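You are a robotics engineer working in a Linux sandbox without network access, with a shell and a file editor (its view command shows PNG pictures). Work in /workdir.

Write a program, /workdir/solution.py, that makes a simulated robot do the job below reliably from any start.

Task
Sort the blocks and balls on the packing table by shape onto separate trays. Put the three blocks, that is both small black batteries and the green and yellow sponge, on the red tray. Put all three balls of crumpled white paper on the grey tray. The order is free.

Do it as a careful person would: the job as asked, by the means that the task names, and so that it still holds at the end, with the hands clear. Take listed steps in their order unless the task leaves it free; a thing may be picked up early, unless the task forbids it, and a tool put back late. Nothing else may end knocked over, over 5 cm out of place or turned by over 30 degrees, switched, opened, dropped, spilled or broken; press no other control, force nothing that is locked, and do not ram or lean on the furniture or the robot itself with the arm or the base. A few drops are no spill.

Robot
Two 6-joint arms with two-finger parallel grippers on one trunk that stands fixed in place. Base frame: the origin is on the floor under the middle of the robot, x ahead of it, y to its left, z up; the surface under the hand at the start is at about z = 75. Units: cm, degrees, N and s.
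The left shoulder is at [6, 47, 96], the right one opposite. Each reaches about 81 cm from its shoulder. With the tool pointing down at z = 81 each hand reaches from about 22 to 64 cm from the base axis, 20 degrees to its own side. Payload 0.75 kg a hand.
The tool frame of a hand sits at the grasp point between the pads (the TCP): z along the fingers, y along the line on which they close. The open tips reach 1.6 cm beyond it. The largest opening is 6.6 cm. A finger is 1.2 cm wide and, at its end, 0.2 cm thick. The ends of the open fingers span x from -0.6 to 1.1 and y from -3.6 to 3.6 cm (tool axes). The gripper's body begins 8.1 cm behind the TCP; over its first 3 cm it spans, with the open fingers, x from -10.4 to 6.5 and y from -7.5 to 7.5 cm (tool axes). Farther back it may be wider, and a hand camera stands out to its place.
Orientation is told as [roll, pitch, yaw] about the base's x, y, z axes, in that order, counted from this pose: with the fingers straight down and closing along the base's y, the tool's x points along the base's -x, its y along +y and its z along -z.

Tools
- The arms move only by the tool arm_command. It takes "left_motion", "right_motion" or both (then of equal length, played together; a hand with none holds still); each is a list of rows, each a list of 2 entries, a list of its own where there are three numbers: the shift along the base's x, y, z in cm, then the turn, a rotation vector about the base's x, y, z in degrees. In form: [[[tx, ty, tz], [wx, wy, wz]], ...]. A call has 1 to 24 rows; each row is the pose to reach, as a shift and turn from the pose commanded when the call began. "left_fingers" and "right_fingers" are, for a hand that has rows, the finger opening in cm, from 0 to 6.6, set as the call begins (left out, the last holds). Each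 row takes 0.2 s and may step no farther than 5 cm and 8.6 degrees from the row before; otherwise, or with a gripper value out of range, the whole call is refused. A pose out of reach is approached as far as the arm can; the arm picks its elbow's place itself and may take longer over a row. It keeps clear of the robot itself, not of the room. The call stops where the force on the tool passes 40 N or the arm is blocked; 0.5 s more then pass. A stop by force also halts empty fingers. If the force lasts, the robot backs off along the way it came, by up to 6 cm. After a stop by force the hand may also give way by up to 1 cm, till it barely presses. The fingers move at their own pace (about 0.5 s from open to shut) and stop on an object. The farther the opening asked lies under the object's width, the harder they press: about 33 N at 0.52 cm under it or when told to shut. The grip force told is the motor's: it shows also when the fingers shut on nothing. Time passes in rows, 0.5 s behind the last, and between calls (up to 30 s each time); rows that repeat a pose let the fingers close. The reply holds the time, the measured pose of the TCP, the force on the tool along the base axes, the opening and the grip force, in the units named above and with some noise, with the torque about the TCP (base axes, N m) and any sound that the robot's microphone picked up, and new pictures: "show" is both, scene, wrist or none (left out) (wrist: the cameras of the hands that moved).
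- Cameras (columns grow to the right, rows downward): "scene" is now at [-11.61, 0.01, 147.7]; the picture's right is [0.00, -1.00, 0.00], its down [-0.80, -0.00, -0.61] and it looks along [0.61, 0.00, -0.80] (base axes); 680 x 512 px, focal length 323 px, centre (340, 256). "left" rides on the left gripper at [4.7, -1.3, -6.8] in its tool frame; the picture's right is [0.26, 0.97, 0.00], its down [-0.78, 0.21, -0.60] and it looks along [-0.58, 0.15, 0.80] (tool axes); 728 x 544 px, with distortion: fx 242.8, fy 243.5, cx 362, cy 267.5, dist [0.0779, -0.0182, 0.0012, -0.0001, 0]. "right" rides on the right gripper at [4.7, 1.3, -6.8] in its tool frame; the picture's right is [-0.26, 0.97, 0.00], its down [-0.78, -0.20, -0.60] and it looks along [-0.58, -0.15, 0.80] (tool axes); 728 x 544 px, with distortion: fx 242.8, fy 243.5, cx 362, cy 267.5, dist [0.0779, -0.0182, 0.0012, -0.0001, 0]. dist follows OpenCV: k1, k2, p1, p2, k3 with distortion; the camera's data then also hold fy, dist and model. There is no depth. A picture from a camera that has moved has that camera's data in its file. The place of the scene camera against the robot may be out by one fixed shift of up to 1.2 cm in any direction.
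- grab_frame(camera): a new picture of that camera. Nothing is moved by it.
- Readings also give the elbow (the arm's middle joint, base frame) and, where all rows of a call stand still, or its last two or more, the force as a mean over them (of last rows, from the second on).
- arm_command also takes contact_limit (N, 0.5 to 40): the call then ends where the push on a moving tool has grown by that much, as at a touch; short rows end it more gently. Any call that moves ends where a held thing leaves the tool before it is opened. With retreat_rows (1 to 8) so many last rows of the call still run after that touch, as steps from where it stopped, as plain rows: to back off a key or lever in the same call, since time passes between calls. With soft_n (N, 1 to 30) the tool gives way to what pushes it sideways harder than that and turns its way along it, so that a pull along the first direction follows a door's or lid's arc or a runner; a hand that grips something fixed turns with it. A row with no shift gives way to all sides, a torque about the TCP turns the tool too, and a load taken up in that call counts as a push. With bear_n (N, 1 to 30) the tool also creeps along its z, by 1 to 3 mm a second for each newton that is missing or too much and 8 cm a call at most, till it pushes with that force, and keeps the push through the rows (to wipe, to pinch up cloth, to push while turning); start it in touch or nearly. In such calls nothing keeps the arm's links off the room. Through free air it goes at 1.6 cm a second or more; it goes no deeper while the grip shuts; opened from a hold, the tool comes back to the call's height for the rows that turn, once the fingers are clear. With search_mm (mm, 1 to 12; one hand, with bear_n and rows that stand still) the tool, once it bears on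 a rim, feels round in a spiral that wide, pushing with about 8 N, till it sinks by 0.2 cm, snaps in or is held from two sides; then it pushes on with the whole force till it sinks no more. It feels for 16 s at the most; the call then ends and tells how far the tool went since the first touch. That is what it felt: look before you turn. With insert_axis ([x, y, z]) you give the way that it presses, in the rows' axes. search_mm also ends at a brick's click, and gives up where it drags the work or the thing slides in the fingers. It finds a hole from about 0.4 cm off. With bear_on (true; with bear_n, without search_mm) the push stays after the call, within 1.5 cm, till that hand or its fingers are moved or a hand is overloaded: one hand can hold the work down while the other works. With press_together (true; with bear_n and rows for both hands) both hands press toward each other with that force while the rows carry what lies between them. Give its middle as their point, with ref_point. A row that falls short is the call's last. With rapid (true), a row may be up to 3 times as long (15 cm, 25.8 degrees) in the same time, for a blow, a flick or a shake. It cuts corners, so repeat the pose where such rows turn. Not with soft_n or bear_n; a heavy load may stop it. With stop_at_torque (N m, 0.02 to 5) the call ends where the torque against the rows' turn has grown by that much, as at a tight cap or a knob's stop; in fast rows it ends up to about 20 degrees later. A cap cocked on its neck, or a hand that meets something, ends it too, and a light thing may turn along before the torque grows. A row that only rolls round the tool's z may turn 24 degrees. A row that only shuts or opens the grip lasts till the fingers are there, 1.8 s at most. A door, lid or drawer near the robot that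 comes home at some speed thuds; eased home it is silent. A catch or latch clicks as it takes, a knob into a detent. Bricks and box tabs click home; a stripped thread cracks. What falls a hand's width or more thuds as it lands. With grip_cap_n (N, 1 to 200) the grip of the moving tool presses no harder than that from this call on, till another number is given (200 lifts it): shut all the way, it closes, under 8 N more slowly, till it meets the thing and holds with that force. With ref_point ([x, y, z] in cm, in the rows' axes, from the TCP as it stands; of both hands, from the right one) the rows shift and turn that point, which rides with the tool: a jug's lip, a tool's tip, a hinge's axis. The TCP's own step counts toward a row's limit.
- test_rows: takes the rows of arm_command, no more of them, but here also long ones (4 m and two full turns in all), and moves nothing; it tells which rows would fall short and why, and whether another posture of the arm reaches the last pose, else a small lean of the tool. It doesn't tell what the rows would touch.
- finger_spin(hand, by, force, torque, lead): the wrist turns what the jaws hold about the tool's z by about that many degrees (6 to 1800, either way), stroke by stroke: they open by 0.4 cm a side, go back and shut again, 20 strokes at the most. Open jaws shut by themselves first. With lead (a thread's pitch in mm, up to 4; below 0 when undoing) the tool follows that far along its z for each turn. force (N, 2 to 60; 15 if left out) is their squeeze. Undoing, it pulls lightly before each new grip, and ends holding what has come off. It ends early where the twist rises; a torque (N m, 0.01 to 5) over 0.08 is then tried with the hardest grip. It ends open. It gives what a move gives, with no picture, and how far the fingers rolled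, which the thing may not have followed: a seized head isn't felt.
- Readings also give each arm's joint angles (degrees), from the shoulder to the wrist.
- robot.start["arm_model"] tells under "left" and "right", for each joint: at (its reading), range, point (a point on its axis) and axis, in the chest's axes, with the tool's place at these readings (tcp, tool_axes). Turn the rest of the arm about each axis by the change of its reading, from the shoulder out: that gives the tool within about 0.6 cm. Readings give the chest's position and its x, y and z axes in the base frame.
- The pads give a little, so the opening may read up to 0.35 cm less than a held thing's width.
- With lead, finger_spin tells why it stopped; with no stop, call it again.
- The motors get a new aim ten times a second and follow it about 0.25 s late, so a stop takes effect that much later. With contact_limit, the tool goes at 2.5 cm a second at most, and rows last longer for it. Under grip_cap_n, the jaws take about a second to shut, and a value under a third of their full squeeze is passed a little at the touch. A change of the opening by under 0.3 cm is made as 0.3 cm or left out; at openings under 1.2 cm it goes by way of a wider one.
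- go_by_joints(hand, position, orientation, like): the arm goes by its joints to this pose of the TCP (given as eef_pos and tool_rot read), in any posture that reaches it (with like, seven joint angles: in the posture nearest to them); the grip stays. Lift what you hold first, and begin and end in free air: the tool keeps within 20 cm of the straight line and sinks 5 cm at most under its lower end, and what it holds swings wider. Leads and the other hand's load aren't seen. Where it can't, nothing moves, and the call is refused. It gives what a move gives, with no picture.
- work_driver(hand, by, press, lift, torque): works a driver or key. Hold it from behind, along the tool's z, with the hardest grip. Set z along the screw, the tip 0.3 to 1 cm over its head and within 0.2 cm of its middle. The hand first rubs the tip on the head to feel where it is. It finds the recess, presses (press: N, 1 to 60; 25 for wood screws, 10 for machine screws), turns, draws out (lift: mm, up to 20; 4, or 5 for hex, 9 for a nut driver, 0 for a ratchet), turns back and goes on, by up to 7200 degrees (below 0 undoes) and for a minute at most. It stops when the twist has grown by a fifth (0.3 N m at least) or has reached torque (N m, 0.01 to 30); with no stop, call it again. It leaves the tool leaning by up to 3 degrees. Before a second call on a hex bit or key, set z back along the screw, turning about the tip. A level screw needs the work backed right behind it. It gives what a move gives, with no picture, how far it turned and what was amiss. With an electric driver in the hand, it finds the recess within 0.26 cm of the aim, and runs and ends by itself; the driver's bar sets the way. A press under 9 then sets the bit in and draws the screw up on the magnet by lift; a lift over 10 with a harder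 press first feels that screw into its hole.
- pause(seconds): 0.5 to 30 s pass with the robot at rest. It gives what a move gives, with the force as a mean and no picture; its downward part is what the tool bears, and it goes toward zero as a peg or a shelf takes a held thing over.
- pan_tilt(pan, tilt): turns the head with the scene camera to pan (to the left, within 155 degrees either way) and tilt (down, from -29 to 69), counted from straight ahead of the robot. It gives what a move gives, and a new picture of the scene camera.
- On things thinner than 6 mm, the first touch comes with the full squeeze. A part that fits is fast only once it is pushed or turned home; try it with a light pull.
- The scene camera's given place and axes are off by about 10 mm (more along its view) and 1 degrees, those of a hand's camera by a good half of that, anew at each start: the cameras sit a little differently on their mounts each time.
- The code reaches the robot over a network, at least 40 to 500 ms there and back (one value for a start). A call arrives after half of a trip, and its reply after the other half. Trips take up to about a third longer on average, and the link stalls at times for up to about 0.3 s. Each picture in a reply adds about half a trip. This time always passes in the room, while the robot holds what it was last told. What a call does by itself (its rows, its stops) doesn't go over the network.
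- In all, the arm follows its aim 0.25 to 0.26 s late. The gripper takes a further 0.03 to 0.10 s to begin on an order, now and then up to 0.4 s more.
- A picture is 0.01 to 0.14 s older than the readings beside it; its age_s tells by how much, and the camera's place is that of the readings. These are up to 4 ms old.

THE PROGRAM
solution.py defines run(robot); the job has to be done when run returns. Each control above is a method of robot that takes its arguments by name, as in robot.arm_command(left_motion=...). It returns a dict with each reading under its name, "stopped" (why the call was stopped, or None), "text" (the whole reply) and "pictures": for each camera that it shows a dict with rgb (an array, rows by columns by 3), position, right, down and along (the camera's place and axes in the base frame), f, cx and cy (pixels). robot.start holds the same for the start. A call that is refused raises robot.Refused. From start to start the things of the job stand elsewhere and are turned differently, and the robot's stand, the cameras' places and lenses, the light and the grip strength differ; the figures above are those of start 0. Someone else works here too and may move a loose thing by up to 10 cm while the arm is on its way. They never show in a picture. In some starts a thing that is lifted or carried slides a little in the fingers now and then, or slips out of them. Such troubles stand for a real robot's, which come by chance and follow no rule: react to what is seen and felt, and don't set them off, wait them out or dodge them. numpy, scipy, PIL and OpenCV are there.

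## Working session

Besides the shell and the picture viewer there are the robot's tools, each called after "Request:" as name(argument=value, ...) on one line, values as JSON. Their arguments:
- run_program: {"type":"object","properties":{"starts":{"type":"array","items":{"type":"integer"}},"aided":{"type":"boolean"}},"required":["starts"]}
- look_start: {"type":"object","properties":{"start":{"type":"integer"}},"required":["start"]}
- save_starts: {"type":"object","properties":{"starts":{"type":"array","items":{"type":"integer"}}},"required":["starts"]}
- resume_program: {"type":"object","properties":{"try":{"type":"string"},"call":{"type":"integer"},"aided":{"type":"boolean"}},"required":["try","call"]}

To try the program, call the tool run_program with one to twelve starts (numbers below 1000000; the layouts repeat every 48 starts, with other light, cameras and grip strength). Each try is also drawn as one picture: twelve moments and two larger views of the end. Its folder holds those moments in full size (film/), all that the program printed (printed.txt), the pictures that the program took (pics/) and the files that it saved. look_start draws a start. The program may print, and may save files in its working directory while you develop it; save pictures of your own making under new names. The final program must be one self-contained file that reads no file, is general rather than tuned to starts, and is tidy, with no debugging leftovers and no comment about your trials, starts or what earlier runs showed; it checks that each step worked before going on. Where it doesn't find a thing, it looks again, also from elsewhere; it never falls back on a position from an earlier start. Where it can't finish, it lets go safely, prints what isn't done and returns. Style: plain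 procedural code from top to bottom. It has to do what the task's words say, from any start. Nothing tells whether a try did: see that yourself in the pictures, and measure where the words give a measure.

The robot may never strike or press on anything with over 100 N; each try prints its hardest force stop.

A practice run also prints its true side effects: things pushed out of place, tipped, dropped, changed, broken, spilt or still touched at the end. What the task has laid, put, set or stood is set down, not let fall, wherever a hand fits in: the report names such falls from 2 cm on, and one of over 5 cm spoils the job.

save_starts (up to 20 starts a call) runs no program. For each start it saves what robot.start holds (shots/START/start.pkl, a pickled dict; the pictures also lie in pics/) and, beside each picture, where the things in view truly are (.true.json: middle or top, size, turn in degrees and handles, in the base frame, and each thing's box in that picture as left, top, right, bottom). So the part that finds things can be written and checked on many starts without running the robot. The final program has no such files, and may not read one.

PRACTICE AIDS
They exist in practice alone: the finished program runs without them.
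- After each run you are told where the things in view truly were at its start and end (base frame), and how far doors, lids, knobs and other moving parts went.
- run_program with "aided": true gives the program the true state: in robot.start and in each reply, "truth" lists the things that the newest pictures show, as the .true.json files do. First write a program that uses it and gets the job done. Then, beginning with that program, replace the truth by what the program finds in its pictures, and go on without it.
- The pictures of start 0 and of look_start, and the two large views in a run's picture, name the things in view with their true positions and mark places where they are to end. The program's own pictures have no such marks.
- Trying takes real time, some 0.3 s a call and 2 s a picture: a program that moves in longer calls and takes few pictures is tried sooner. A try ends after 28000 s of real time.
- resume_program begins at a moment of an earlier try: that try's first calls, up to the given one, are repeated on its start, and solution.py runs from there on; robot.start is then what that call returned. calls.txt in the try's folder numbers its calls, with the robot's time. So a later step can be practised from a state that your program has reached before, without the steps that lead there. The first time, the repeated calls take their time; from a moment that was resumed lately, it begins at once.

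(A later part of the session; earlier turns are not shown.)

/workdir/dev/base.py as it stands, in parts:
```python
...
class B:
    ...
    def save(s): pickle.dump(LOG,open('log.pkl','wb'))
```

View /tmp/ends_090.png

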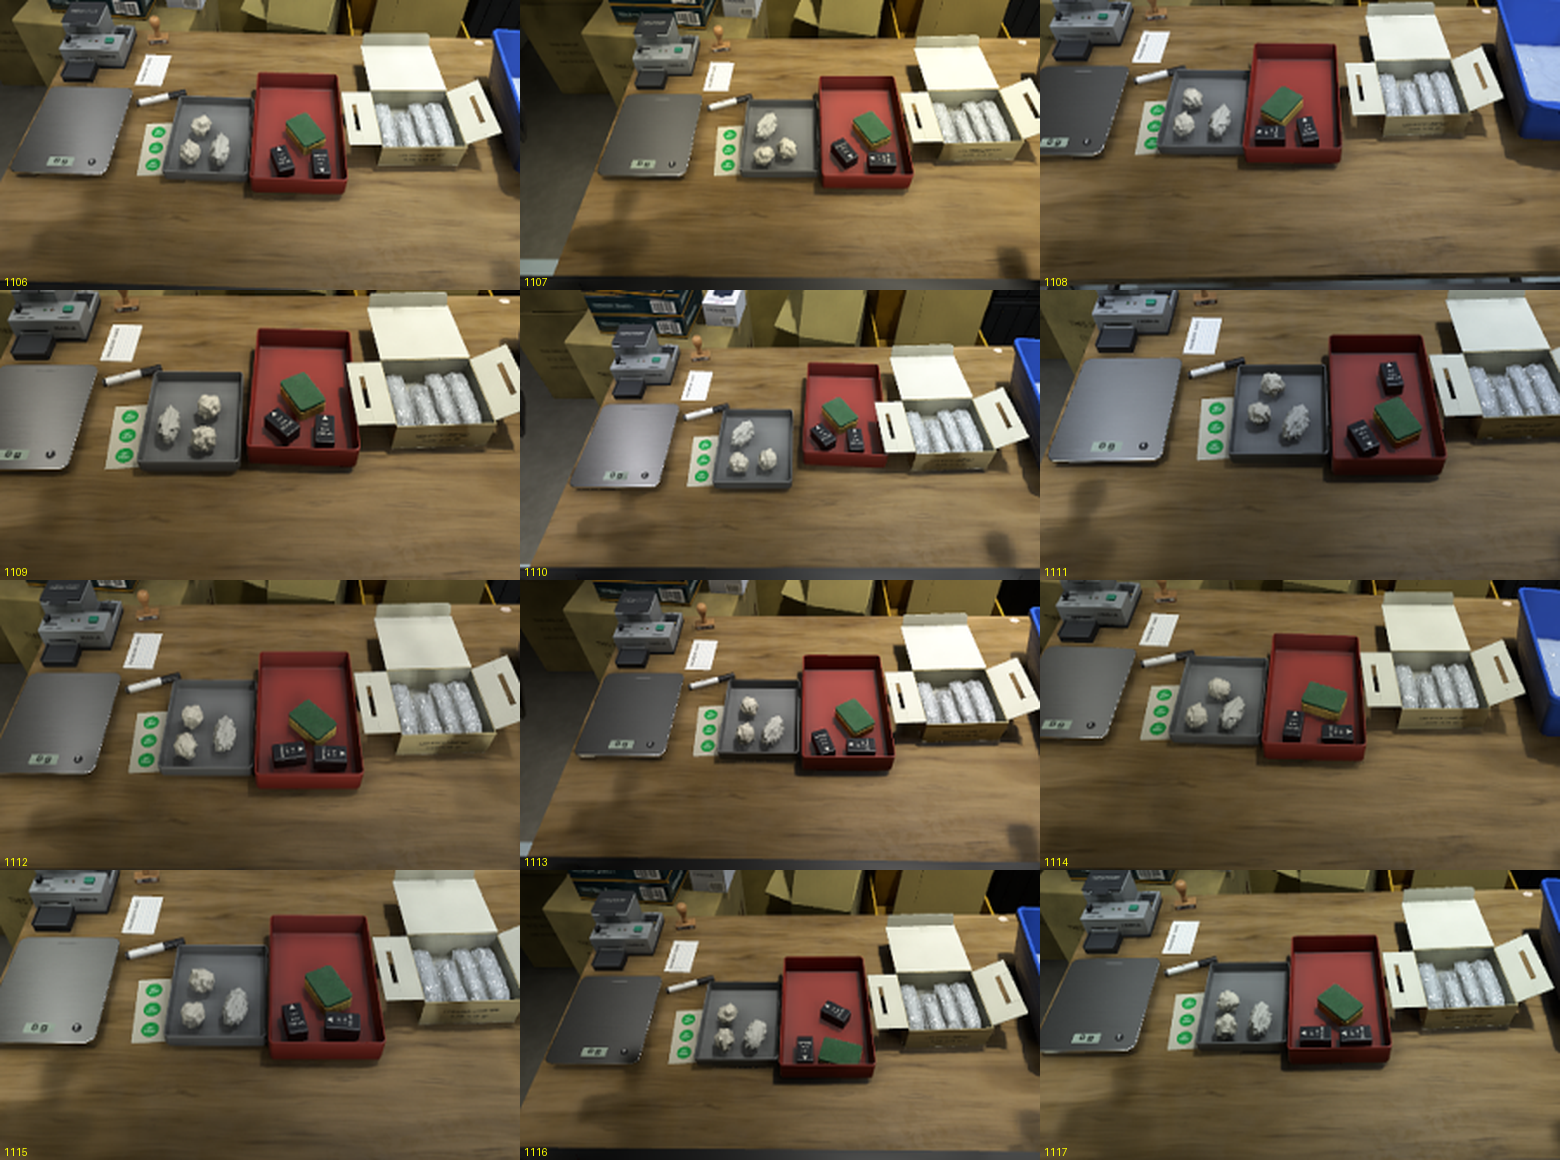

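View /tmp/ends_091.png

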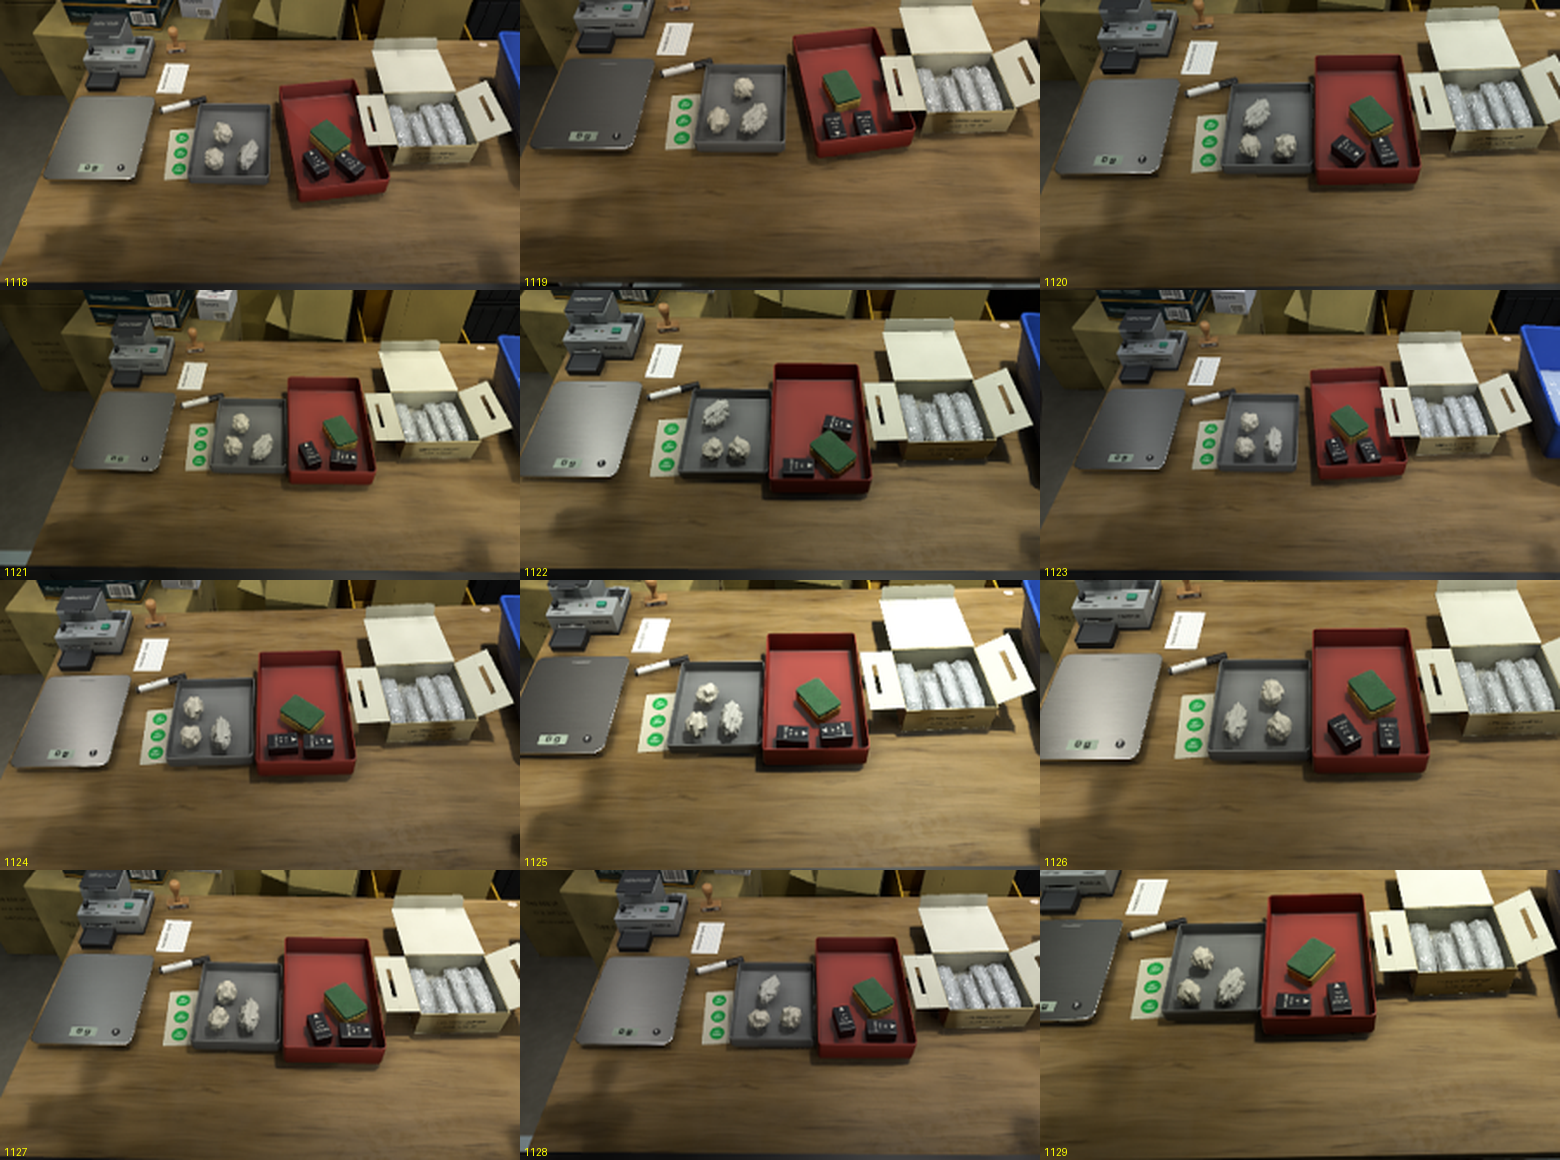

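View /workdir/runs/090_start1108/film.png

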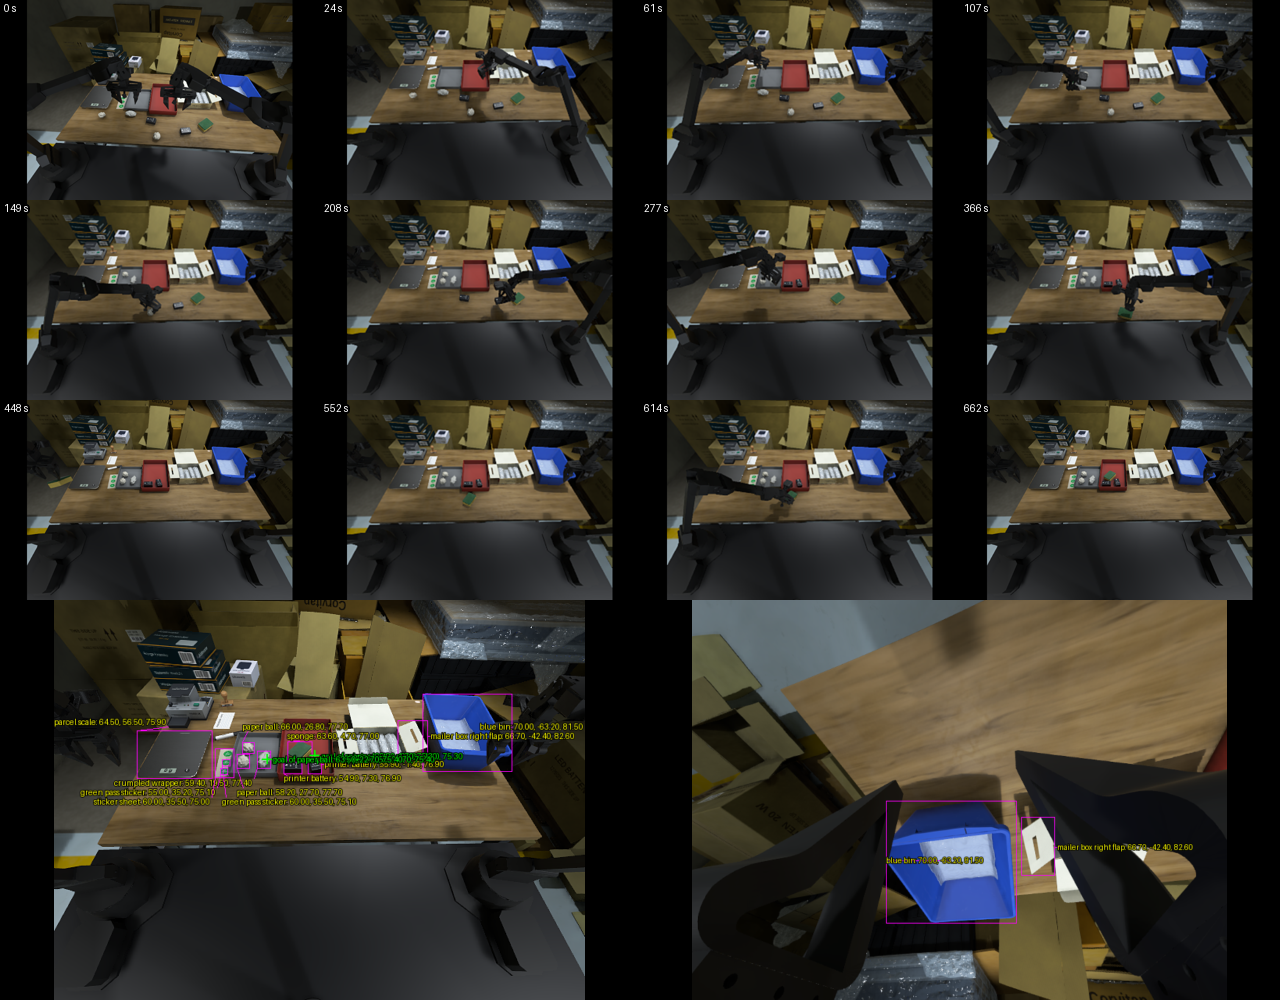

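```bash
cd /workdir && ls runs/090_start1108/pics | grep png | sed -n '38,104p' | tr '\n' ' '; echo; sed -n '255,345p' runs/090_start1108/calls.txt | awk '{printf "%s:%s(%s) ", $1,$2,substr($4,1,4)}'; echo; wc -l parts/*
```

```text
255_right.png 287_scene.png 291_left.png 294_left.png 305_left.png 307_left.png 309_left.png 311_left.png 313_left.png 315_left.png 317_left.png 327_left.png 329_left.png 333_left.png 338_left.png 341_left.png 343_left.png 349_left.png 352_left.png 354_left.png 356_left.png 358_left.png 363_left.png 369_left.png 372_left.png 377_left.png 381_scene.png 383_left.png 385_left.png 387_left.png 389_left.png 391_left.png 393_left.png 395_left.png 397_left.png 401_right.png 404_right.png 406_right.png 408_right.png 410_right.png 412_right.png 414_right.png 416_right.png 421_left.png 423_scene.png 427_left.png 429_left.png 465_scene.png 468_left.png 470_left.png 479_left.png 481_left.png 484_left.png 487_left.png 489_left.png 493_left.png 495_left.png 498_left.png 501_left.png 505_left.png 511_left.png 513_left.png 516_left.png 523_left.png 528_left.png 531_left.png 568_scene.png 
255:376.5(grab) 256:378.6(arm_) 257:379.5(arm_) 258:379.5(grab) 259:381.3(arm_) 260:383.1(arm_) 261:384.3(arm_) 262:385.5(arm_) 263:386.7(arm_) 264:387.9(arm_) 265:389.1(arm_) 266:390.3(arm_) 267:391.1(arm_) 268:391.1(grab) 269:392.3(arm_) 270:392.4(grab) 271:393.5(arm_) 272:393.6(grab) 273:394.8(arm_) 274:394.9(grab) 275:396.0(arm_) 276:396.1(grab) 277:397.2(arm_) 278:397.3(grab) 279:398.5(arm_) 280:398.6(grab) 281:399.7(arm_) 282:400.5(arm_) 283:401.2(arm_) 284:402.0(arm_) 285:402.8(arm_) 286:403.6(arm_) 287:404.4(arm_) 288:405.1(arm_) 289:405.9(arm_) 290:406.0(grab) 291:408.0(arm_) 292:408.1(grab) 293:409.2(arm_) 294:410.0(arm_) 295:410.1(grab) 296:411.3(arm_) 297:412.0(arm_)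 298:412.8(arm_) 299:413.6(arm_) 300:413.7(grab) 301:414.8(arm_) 302:415.7(arm_) 303:415.8(grab) 304:417.3(arm_) 305:417.4(grab) 306:418.6(arm_) 307:419.4(arm_) 308:420.1(arm_) 309:420.9(arm_) 310:421.7(arm_) 311:421.8(grab) 312:422.9(arm_) 313:423.7(arm_) 314:423.8(grab) 315:425.0(arm_) 316:425.1(grab) 317:426.2(arm_) 318:426.3(grab) 319:427.4(arm_) 320:427.5(grab) 321:428.6(arm_) 322:429.4(arm_) 323:430.2(arm_) 324:431.0(arm_) 325:431.1(grab) 326:432.2(arm_) 327:433.2(arm_) 328:434.0(arm_) 329:434.8(arm_) 330:434.9(grab) 331:436.3(arm_) 332:437.1(arm_) 333:437.1(grab) 334:438.6(arm_) 335:439.3(arm_) 336:440.1(arm_) 337:440.9(arm_) 338:440.9(grab) 339:442.9(arm_) 340:444.5(arm_) 341:448.2(arm_) 342:448.3(grab) 343:450.6(arm_) 344:450.7(grab) 345:452.6(arm_) 
   57 parts/0_head.py
   94 parts/a_camera.py
  363 parts/b_see.py
  276 parts/c_plan.py
  502 parts/d_move.py
 1292 total
```

```bash
cd /workdir && cat parts/d_move.py
```

```text
# ---------------------------------------------------------------- moving
# "job" holds the robot, its last readings and what has been learnt about the cameras and things.

def pose_of(reply, hand):
    """A hand's place and its axes."""
    rotation = Rotation.from_euler("xyz", reply[hand + "_tool_rot"], degrees=True).as_matrix()
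    return np.array(reply[hand + "_eef_pos"], float), rotation @ DOWN


def position(job, hand):
    return pose_of(job["reply"], hand)[0]


def turn_of(job, hand):
    _, across, fingers = pose_of(job["reply"], hand)[1].T
    yaw = np.degrees(np.arctan2(-across[0], across[1]))
    return make_turn(yaw, *np.degrees(np.arcsin([fingers[:2] @ heading(yaw)[0], across[2]])))


def holds(job, hand):
    return job["grips"][hand] and job["reply"][hand + "_width"] > 1.0


def command(job, hand, rows, fingers=None, **options):
    """Plays rows and returns why they were stopped, if they were."""
    if fingers is not None:
        options[hand + "_fingers"] = float(fingers)
        job["grips"][hand] = fingers == 0
    job["reply"] = job["robot"].arm_command(**{hand + "_motion": rows}, **options)
    return job["reply"]["stopped"]


def move(job, hand, goal, turn, step=4.0, **options):
    """Goes straight to a pose, turning the way round that the wrist allows. The rows count from
    the commanded pose, so a move by the measured error also takes up the joints' lag."""
    start, ends = position(job, hand), np.array([turn_of(job, hand), turn])
    bearings = bearing(hand, [start, goal])
    ends[:, 0] = bearings + wrap(ends[:, 0] - bearings)
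    distance, angle = np.linalg.norm(goal - start), np.linalg.norm(ends[1] - ends[0])
    count = int(np.ceil(max(distance / step, angle / min(7.0, 5 * step), 1)))
    places = np.linspace(start, goal, count + 1)
    turns = Rotation.from_matrix(tool_axes(np.linspace(*ends, count + 1)))
    for first in range(0, count, 24):
        rows = [[(places[i] - places[first]).tolist(), (turns[i] * turns[first].inv()).as_rotvec(degrees=True).tolist()]
                for i in range(first + 1, min(first + 24, count) + 1)]
        stopped = command(job, hand, rows, **options)
        if stopped:
            return stopped
    return None


def settle(job, hand, goal, turn, across, tries):
    """Nudges the hand until it reads close to the pose, above all across the fingers.
    Friction swallows small nudges, so each aims a little beyond."""
    left = at_height(heading(turn[0])[1], 0.0)
    for _ in range(tries):
        error = goal - position(job, hand)
        if abs(error @ left) < across and np.linalg.norm(error) < 0.5:
            break
        stopped = move(job, hand, goal + 0.1 * np.sign(error @ left) * left, turn, 1.0)
        if stopped:
            return stopped
    return None


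def sink(job, hand, goal, turn, way=UP):
    """Lowers the hand along a way to the goal, a centimetre at a time, unless something bears it.
    Friction hides a touch in the force alone, so a hand that stalls tells it. Returns the height left."""
    moving, stalls, held = False, 0, holds(job, hand)
    for _ in range(18):
        left = position(job, hand)[2] - goal[2]
        if left < 0.3 or holds(job, hand) != held:
            break
        asked = min(left, 1.0)
        stopped = move(job, hand, goal + (left - asked) * way / way[2], turn, 0.5)
        stalled = left - (position(job, hand)[2] - goal[2]) < 0.45 * asked
        stalls = stalls + 1 if stalled else 0
        borne = job["reply"][hand + "_wrist_force"][2] > (11 if stalled and moving else 20)
        if stopped or borne or stalls > (0 if moving and left < 1.0 else 3):
            break
        moving = moving or not stalled
    return position(job, hand)[2] - goal[2]


def set_fingers(job, hand, opening, rows=3, **options):
    command(job, hand, [[[0, 0, 0], [0, 0, 0]]] * rows, opening, **options)


def open_wide(job, hand):
    """Fingers that open on the move or against a thing may stop short; a stroke at rest takes them all the way."""
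    for opening in (OPEN - 0.8, OPEN):
        set_fingers(job, hand, opening)


def rise(job, hand, height, step=2.0, way=UP):
    """Goes up along a way to a height, if below it. The first centimetres of a command only undo the friction."""
    held = holds(job, hand)
    for _ in range(3):
        climb = height - position(job, hand)[2]
        count = int(np.ceil(climb / step))
        if climb < 1 or holds(job, hand) != held:
            break
        command(job, hand, [[(way / way[2] * climb * (i + 1) / count).tolist(), [0, 0, 0]] for i in range(count)])


def park(job, hand):
    """Takes an empty hand up and aside, out of the scene camera's view of the work. A wrist that has
    flipped over on the way is turned back."""
    goal = np.array([33.0, 52.0 * HANDS[hand], 103.0])
    for _ in range(3):
        if np.linalg.norm(goal - position(job, hand)) < 5:
            break
        rise(job, hand, CARRY_HEIGHT + 2)
        here = position(job, hand)
        if here[0] > 42:
            move(job, hand, np.array([38.0, here[1] + 8 * HANDS[hand], 95.0]), make_turn(bearing(hand, here), 5.0))
        move(job, hand, goal, make_turn(0.0, 0.0), fingers=OPEN)
    if abs(job["reply"][hand + "_joint angles"][4]) > 90:
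        with contextlib.suppress(job["robot"].Refused):
            job["reply"] = job["robot"].go_by_joints(hand=hand, position=goal.tolist(), orientation=[0, 0, 0],
                                                     like=job["robot"].start[hand + "_joint angles"])


# ---------------------------------------------------------------- looking

def scene_shift(job):
    """From what the scene camera shows to where the hands find it, by all measurements so far."""
    return np.median(job["shifts"], 0) if job["shifts"] else np.zeros(2)


def scene_view(job):
    cam = camera_of(job["robot"].grab_frame(camera="scene")["pictures"]["scene"])
    cam["at"][:2] += scene_shift(job)
    return add_colours(cam, 0.7)


def hand_view(job, hand):
    """A picture by the camera of an empty hand, with the fingers masked. The first few tell how
    the camera sits. The hand creeps after a move, so its place is read anew from the camera's."""
    frames, opening = job["frames"][hand], job["reply"][hand + "_width"]
    tcp, axes = pose_of(job["robot"].start, hand)
    picture = job["robot"].grab_frame(camera=hand)["pictures"][hand]
    if len(frames) < 5 and opening > OPEN - 0.03:
        frames.append(picture)
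        job["mount"][hand] = fit_mount(frames, tcp, axes)
    then, now = (camera_of(shot, job["mount"][hand]) for shot in (frames[0], picture))
    job["reply"] = {**job["reply"], hand + "_eef_pos": now["at"] + then["axes"] @ (tcp - then["at"]) @ now["axes"]}
    return add_colours(now, 1.5, ~finger_mask(then, tcp, axes, opening))


def look_at(job, hand, xy, height):
    """Brings a hand as near over a place as it reaches with ease, and takes a picture."""
    yaw = bearing(hand, xy)
    poses = [(at_height(xy - short * heading(yaw)[0], height), make_turn(yaw, lean))
             for short in range(0, 50, 2) for lean in (0.0, 5.0, 10.0)]
    move(job, hand, *min(poses, key=lambda pose: max(strain(hand, *pose), 0.5)))
    return hand_view(job, hand)


def near_corner(tray, side):
    return tray["at"] + np.multiply(tray["size"], [-0.5, side / 2]) @ np.array(heading(tray["yaw"]))


def align_scene(job, tray):
    """The scene camera is centimetres off. Each hand looks at its near corner of the red tray from
    close by, which tells the shift between what that camera shows and where the hands go."""
    shifts = []
    for hand, side in HANDS.items():
        look_at(job, hand, near_corner(tray, side), 99.0)
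        cam, seen = look_at(job, hand, near_corner(tray, side), 91.0), tray
        for _ in range(2):
            seen = fit_tray(cam, seen, near_corner(seen, side), 10.0)
        shift = near_corner(seen, side) - near_corner(tray, side)
        if seen["covered"] > max(40, 4 * seen["clash"]) and np.linalg.norm(shift) < 7:
            shifts.append(shift)
        park(job, hand)
    if not shifts or np.linalg.norm(shifts[0] - shifts[-1]) > 3:
        return False
    job["shifts"].append(np.mean(shifts, 0))
    job["known"] = [{**thing, "at": thing["at"] + scene_shift(job)} for thing in job["known"]]
    return True


def realign_scene(job, way, found):
    """Where a hand finds a thing tells the scene camera's shift anew, unless the thing has been moved.
    The place to put it follows."""
    error, before = found["at"] - way["thing"]["at"], scene_shift(job)
    if np.linalg.norm(error) < 3.5:
        job["shifts"].append(before + error)
        way["put"] = way["put"][0] + scene_shift(job) - before, way["put"][1]


def sort_out(job, trays, fixed, things):
    """Tells the things that are still to do from those that are done, and passes on what is known
    of them. A thing that was set down in its tray counts even while it can't be made out there.
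    A block that fell into its tray is set down anew; a ball hardly shows on the grey, so it is left there."""
    for thing in things:
        fresh = {"tried": [], "relayed": 0, "placed": False, "fell": thing["tray"] == job["fell"] == "red"}
        old = same_place(thing, job["known"]) or same_place(thing, job["failed"]) or {**thing, **fresh}
        thing.update({key: old[key] for key in fresh}, edge=job["edge"],
                     sure=max(thing["sure"], old["sure"] * (old["kind"] == thing["kind"])))
    for name in trays:
        unseen = [old for old in job["known"] if old["placed"] and old["tray"] == name and not same_place(old, things)]
        things = things + unseen[:max(PER_TRAY - sum(thing["tray"] == name for thing in things), 0)]
    job["known"] = things
    view = {"trays": trays, "fixed": list(fixed), "todo": [], "done": []}
    for thing in things:
        inside = tray_under(thing["at"], trays) == thing["tray"]
        hopeful = len(thing["tried"]) < (TRIES_IN_TRAY if inside else TRIES)
        view["done" if inside and not thing["fell"] else "todo" if hopeful else "fixed"].append(thing)
    return view


def survey(job):
    """What the scene camera shows of the trays and things, or None if it finds no trays however it is turned."""
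    for pan, tilt in ((None, None), (0, 46), (18, 50), (-18, 50), (0, 60)):
        if pan is not None:
            job["reply"] = job["robot"].pan_tilt(pan=pan, tilt=tilt)
        cam = scene_view(job)
        trays = find_trays(cam)
        if trays:
            job["edge"] = table_front(cam)
            fixed = fixed_boxes(trays) + find_overhangs(cam, trays["red"]) + job["blocked"]
            return sort_out(job, trays, fixed, find_things(cam, grid(12, 90, -66, 66, 0.25), trays, job["known"]))
    return None


def search(job, view):
    """Looks over the table and the trays with the hands' cameras for things that the survey missed.
    Of more finds than are missing, those count that have not failed before and that fit their shape best."""
    things, finds = list(job["known"]), []
    for hand, side in HANDS.items():
        places = [np.array([x, side * y]) for x, y in ((42, 42), (27, 36), (26, 18), (26, 0), (38, 0), (40, 20))]
        for xy in places + [tray["at"] - [6, 0] for tray in view["trays"].values()]:
            cam = look_at(job, hand, xy, 97.0)
            x, y, _ = position(job, hand)
            seen = find_things(cam, grid(x - 20, x + 25, y - 24, y + 24, 0.15), view["trays"], things)
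            finds += [thing for thing in seen if thing["shown"] > (0.3 if by_deck(thing["at"]) else 0.8)]
        park(job, hand)
    for thing in sorted(finds, key=lambda find: (len((same_place(find, job["failed"]) or {}).get("tried", [])),
                                                 find["clash"] / (find["covered"] + 1) - find["shown"] / 2)):
        count = sum(other["tray"] == thing["tray"] and len(other.get("tried", [])) < TRIES for other in things)
        if count < PER_TRAY and not same_place(thing, things, 5.5):
            things.append(thing)
    return sort_out(job, view["trays"], view["fixed"], things)


def sight(job, hand, thing, trays, within):
    """The thing as the hand's camera shows it now, or None if there is none at its place."""
    cam, (x, y) = hand_view(job, hand), thing["at"]
    if 0 < box_distance(thing["at"], trays["grey"]) < 10:
        trays = {**trays, "grey": fit_tray(cam, trays["grey"], thing["at"], 20.0, spare=6.5)}
    known = [thing] + [old for old in job["known"] if not same_place(old, [thing])]
    seen = find_things(cam, grid(x - 18, x + 18, y - 18, y + 18, 0.1), trays, known)
    seen = same_place(thing, [other for other in seen if other["shown"] > 0.3], within)
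    if thing["kind"] == "sponge":
        guesses = [thing] + ([{**thing, **seen}] if seen and seen["kind"] == "sponge" else [])
        fits = [fit_sponge(cam, guess, guess["at"]) for guess in guesses]
        sponge = min(fits, key=lambda fit: fit["clash"] - fit["covered"])
        if sponge["covered"] > max(20, 4 * sponge["clash"]):
            return sponge
    return seen and {**thing, **seen}


# ---------------------------------------------------------------- handling

def home_in(job, view, way):
    """Brings the open fingers right over the thing by the hand's camera, first from afar, then from close by.
    Returns the thing as seen and the turn to grip it with, or None if it is not as planned."""
    hand, offset, thing, turn = way["hand"], way["offset"], way["thing"], way["grip"]
    kind, seen, afar, opening = thing["kind"], thing, None, OPEN
    move(job, hand, backed_off(grip_point(thing["at"], turn, offset), turn, LOOK_BACK) + 3 * UP, turn, fingers=OPEN)
    for _ in range(6):
        tcp = grip_point(seen["at"], turn, offset)
        lowest = placed(finger_points(opening), tcp, turn)[:, 2].min()
        back = LOOK_BACK if afar is None else (thing["top"] + 1.3 - lowest) / -tool_axes(turn)[2, 2]
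        goal = backed_off(tcp, turn, back)
        if move(job, hand, goal, turn, 1.5, fingers=opening) or settle(job, hand, goal, turn, 0.4, 2):
            return None
        before, seen = seen, sight(job, hand, seen, view["trays"], 5.0 + len(thing["tried"]))
        if seen is None or seen["kind"] != kind:
            thing.update(seen or {})
            return None
        twist = 0.0 if kind == "ball" else wrap(seen["yaw"] - turn[0], 180)
        jump = np.linalg.norm(seen["at"] - before["at"])
        if afar is not None and jump < 1.8 and abs(twist) < 12:
            # The hand's true tilt differs from its reading, so the place drifts as the hand comes nearer.
            across = heading(turn[0])[1]
            drift = np.clip((seen["at"] - afar) @ across, -0.6, 0.6) * 2.5 / (LOOK_BACK - back)
            return {**seen, "at": seen["at"] + drift * across}, turn + [twist, 0, 0]
        shift = seen["at"] - thing["at"]
        boxes = obstacles(view, thing, shift if np.linalg.norm(shift) < 2 else 0.0)
        costs, turns = grip_options(hand, offset, {**seen, "tried": thing["tried"] + [(hand, turn, -1.0)]}, boxes)
        (cost,), (best,) = match_leans(kind, costs, way["put"][1][1:2])
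        if cost > TOO_COSTLY:
            return None
        if np.abs(wrap(turns[best] - turn)).max() > 20 or (afar is not None and jump > 3):
            afar = None
            rise(job, hand, CARRY_HEIGHT)
        elif afar is None:
            afar = seen["at"]
        turn = turns[best]
        room = clearance(placed(finger_points(OPEN), grip_point(seen["at"], turn, offset), turn), boxes)
        opening = OPEN if room > 1.3 else narrow_opening(kind)
    return None


def come_down(job, hand, thing, turn):
    """Lowers the open fingers round a thing till their tips are just over the table, as a ball pops out
    unless it lies well on the pads. Returns the thing if they got down."""
    tcp = backed_off(grip_point(thing["at"], turn, -PAD_MIDDLE * (thing["kind"] == "ball")), turn, -DIP)
    slant = -tool_axes(turn)[:, 2]
    settle(job, hand, tcp + slant * (position(job, hand)[2] - 0.3 - tcp[2]) / slant[2], turn, 0.25, 4)
    return thing if sink(job, hand, tcp, turn, slant) < 0.9 else None


def slide_in(job, hand, sponge, turn, offset):
    """The sponge barely fits between the fingers and flips if one comes down on its edge, so their tips go down at
    its end and slide along its upper edges, a step for each picture. If they push it along, they back off and aim
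    farther to the side that caught. Once astride, they sink. Returns the sponge as last seen if they got round it."""
    def grip_place(offset, lift=SKIM):
        misfit = np.clip(sponge["top"] - KINDS["sponge"]["top"], -1.2, 1.2)
        return grip_point(sponge["at"], turn, offset) + (lift + misfit) * UP

    way = np.sign(offset)
    entry = at_height(grip_place(way * RUN_UP)[:2], position(job, hand)[2] + 2.5)
    open_wide(job, hand)
    if move(job, hand, entry, turn, 1.5) or sink(job, hand, grip_place(way * RUN_UP), turn) > 0.9:
        return None
    first, pushes, caught, astride, sides = sponge, 0, False, False, []
    aim = HANDS[hand] * (0.1 if way > 0 else -0.15)  # The camera looks from one side.
    for _ in range(50):
        before, sponge = sponge, fit_sponge(hand_view(job, hand), sponge, position(job, hand)[:2])
        turned = wrap(sponge["yaw"] - before["yaw"], 180)
        turn = turn + [wrap(sponge["yaw"] - turn[0], 180), 0, 0]
        inward, left = (way * at_height(axis, 0.0) for axis in heading(turn[0]))
        ahead, aside, below = np.array([inward, left, -UP]) @ (grip_place(0, 0.3) + aim * left - position(job, hand))
        pushed = not caught and ahead < 5.8 and (sponge["at"] - before["at"]) @ inward[:2] > 0.32
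        pushes = pushes + 1 if pushed else 0
        if sponge["clash"] > 0.3 * sponge["covered"] or abs(turned) > 20:
            break
        if astride and ahead < SHALLOW_GRIP and below < 0.35:
            return sponge
        if np.linalg.norm(sponge["at"] - first["at"]) > SHOVE:
            break
        caught = pushes > (2 if ahead < SHALLOW_GRIP + 0.6 else 0)
        astride = not caught and ahead < SHALLOW_GRIP + (0.3 if pushed or astride else -0.2)
        if pushed:
            sides.append(np.sign(4 * aside - turned))
            stride = 0.14 if caught and -sides[-1] not in sides else 0.07
            aim = np.clip(aim + sides[-1] * stride, -0.35, 0.35)
        next_ahead = RUN_UP - 0.8 if caught else max(ahead - 0.65, min(ahead, abs(offset)))
        goal = grip_place(way * next_ahead, 0.3 if astride else SKIM) + aim * left
        if move(job, hand, goal, turn, 0.6) or settle(job, hand, goal, turn, 0.4 if caught else 0.1, 8):
            break
    move(job, hand, position(job, hand) - 3 * inward, turn_of(job, hand), 0.6)
    return None


def take(job, view, way):
    """Gets the fingers round the thing, grips and lifts it. Returns the pose it was gripped in, or None."""
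    hand, found = way["hand"], home_in(job, view, way)
    if not found:
        return None
    way["grip"] = found[1]
    realign_scene(job, way, found[0])
    seen = slide_in(job, hand, *found, way["offset"]) if way["offset"] else come_down(job, hand, *found)
    if not seen:
        return None
    set_fingers(job, hand, 0.0, 6, grip_cap_n=seen["force"])
    gripped = position(job, hand), turn_of(job, hand)
    if way["offset"]:
        way["offset"] = (seen["at"] - gripped[0][:2]) @ heading(gripped[1][0])[0]
    if holds(job, hand):
        # The lift leads away from the table's front edge, and from whatever a rolled hand leans away from.
        inward = np.array([0.35, 0.0, 0.0]) * (seen["at"][0] < job["edge"] + 7)
        rise(job, hand, CARRY_HEIGHT, 1.5, inward - tool_axes(way["grip"] * [1, 0, 1])[:, 2])
    return gripped if holds(job, hand) else None


def carry(job, hand, xy, turn, via_x):
    """Carries the held thing over a place, by way of the free table. Returns whether it got there."""
    stage = np.array([min(via_x, xy[0]), xy[1], CARRY_HEIGHT])
    for goal, step in ((stage, 3.0), (at_height(xy, CARRY_HEIGHT - 0.7), 2.0)):
        if holds(job, hand):
            move(job, hand, goal, turn, step)
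    for _ in range(3):
        if not holds(job, hand) or np.linalg.norm(position(job, hand)[:2] - xy) < 1.0:
            break
        move(job, hand, goal, turn, 1.0)
    return holds(job, hand) and np.linalg.norm(position(job, hand)[:2] - xy) < 1.5


def let_go(job, hand, opening=OPEN):
    set_fingers(job, hand, min(OPEN, max(opening, job["reply"][hand + "_width"] + 1.2)))
    rise(job, hand, CARRY_HEIGHT, 1.0)


def leave_sponge(job, hand, rest):
    """The open fingers are hardly wider than the sponge, so it would jam between them as they rise. They let it settle
    flat, take it anew and open a centimetre up, where it slides down to their tips, and once more in case it clings."""
    def creep_up(height):
        for _ in range(10):
            climb = height - position(job, hand)[2]
            if climb < 0.35:
                break
            command(job, hand, [[[0, 0, min(climb, 0.8)], [0, 0, 0]]])

    set_fingers(job, hand, OPEN)
    set_fingers(job, hand, 0.0, 6)
    creep_up(rest + 1.25)
    set_fingers(job, hand, OPEN)
    creep_up(rest + 2.7)
    open_wide(job, hand)


def set_down(job, view, way, gripped):
    """Sets the held thing down at its place. If something is in the way there, the thing goes back
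    to where it was taken. Returns whether it got to its place."""
    hand, thing, (xy, turn) = way["hand"], way["thing"], way["put"]
    xy, (was_at, was_turn) = short_of(xy, turn[0], way["offset"]), gripped
    rest = max(was_at[2] - TRAY_FLOOR * bool(tray_under(was_at[:2], view["trays"])), GRIP_HEIGHT) + way["floor"] + 0.1
    front = min(tray["at"][0] - tray["size"][0] / 2 for tray in view["trays"].values()) - 4
    there = (carry(job, hand, xy, turn, front if way["floor"] else np.inf)
             and sink(job, hand, at_height(xy, rest), turn) < 1.8 and holds(job, hand))
    if holds(job, hand) and not there:
        job["blocked"].append(make_box(xy, 0.0, (0.5, 0.5), TABLE + 1))
        rise(job, hand, CARRY_HEIGHT, 1.5)
        carry(job, hand, was_at[:2], was_turn, np.inf)
        if holds(job, hand):
            sink(job, hand, was_at, was_turn)
    job["fell"] = thing["tray"] if not holds(job, hand) and position(job, hand)[2] > rest + 2 else None
    if job["fell"]:
        print(f"A {thing['kind']} slipped from the fingers and fell.")
    if thing["kind"] == "sponge" and holds(job, hand):
        leave_sponge(job, hand, min(rest, position(job, hand)[2]))
    let_go(job, hand, narrow_opening(thing["kind"]))
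    return there


def transfer(job, view, way):
    """Takes one thing to its place, and notes how that went."""
    hand, thing = way["hand"], way["thing"]
    job["failed"] = [old for old in job["failed"] if not same_place(old, [thing])]
    gripped = take(job, view, way)
    if gripped and set_down(job, view, way, gripped):
        thing.update(at=way["put"][0], yaw=way["put"][1][0], tried=[], sure=4.0, fell=False,
                     placed=not way["via"] and thing["kind"] != "sponge", relayed=thing["relayed"] + bool(way["via"]))
    else:
        thing["tried"] = thing["tried"] + [(hand, way["grip"], 3.0)]
        job["failed"].append(thing)
        if job["grips"][hand]:
            let_go(job, hand, narrow_opening(thing["kind"]))
    park(job, hand)


def lacking(view):
    """Words for what each tray still lacks."""
    counts = {name: PER_TRAY - sum(thing["tray"] == name for thing in view["done"]) for name in TRAYS}
    return [f"{count} of {PER_TRAY} things not set down on the {name} tray"
            for name, count in counts.items() if count > 0]


def sort_things(job):
    """Does the job. Returns words for what is left undone."""
    for hand in HANDS:
        park(job, hand)
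    job["reply"] = job["robot"].pan_tilt(pan=0, tilt=54)
    for _ in range(3):
        view = survey(job)
        if view is None or align_scene(job, view["trays"]["red"]):
            break
    for rounds_left in range(ROUNDS, -1, -1):
        view = survey(job)
        if view is None:
            return ["the trays were not found"]
        if lacking(view) and not view["todo"]:
            view = search(job, view)
        way = rounds_left and view["todo"] and plan(view)
        if not way:
            return lacking(view)
        transfer(job, view, way)


def run(robot):
    job = {"robot": robot, "reply": robot.start, "grips": dict.fromkeys(HANDS, False),
           "shifts": [], "mount": dict.fromkeys(HANDS, np.zeros(6)), "known": [], "blocked": [], "fell": None,
           "failed": [], "edge": DECK_EDGE, "frames": {hand: [robot.start["pictures"][hand]] for hand in HANDS}}
    try:
        undone = sort_things(job)
    except robot.Refused as refusal:
        undone = [f"the robot refused a move ({refusal})"]
        for hand in HANDS:
            if holds(job, hand):
                sink(job, hand, at_height(position(job, hand)[:2], GRIP_HEIGHT), turn_of(job, hand))
                let_go(job, hand)
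            park(job, hand)
    if undone:
        print("Not done: " + "; ".join(undone))
    else:
        print("Done: the blocks are on the red tray, the balls on the grey tray.")
```

```bash
cd /workdir && python3 - <<'E'
from PIL import Image, ImageDraw
names='294_left 305_left 317_left 327_left 341_left 349_left 358_left 363_left 369_left 372_left 377_left 381_scene 383_left 397_left 421_left 423_scene 427_left 429_left 465_scene 470_left'.split()
out=Image.new('RGB',(380*5,284*4))
for i,n in enumerate(names):
    im=Image.open(f'runs/090_start1108/pics/{n}.png').convert('RGB').resize((380,284))
    im=im.point(lambda v:int(255*(v/255)**0.7))
    ImageDraw.Draw(im).text((4,4),n,fill=(255,255,0))
    out.paste(im,((i%5)*380,(i//5)*284))
out.save('/tmp/s1108.png')
E
cat runs/090_start1108/pics/377_left.json | head -c 600
```

```text
{"position": [28.24, 1.75, 81.88], "right": [0.9902, -0.0502, -0.1303], "down": [0.0976, -0.4188, 0.9028], "along": [-0.0999, -0.9066, -0.4098], "f": 242.8, "cx": 362.0, "cy": 267.5, "fy": 243.5, "dist": [0.0779, -0.0182, 0.0012, -0.0001, 0], "model": "radial", "age_s": 0.03}
```

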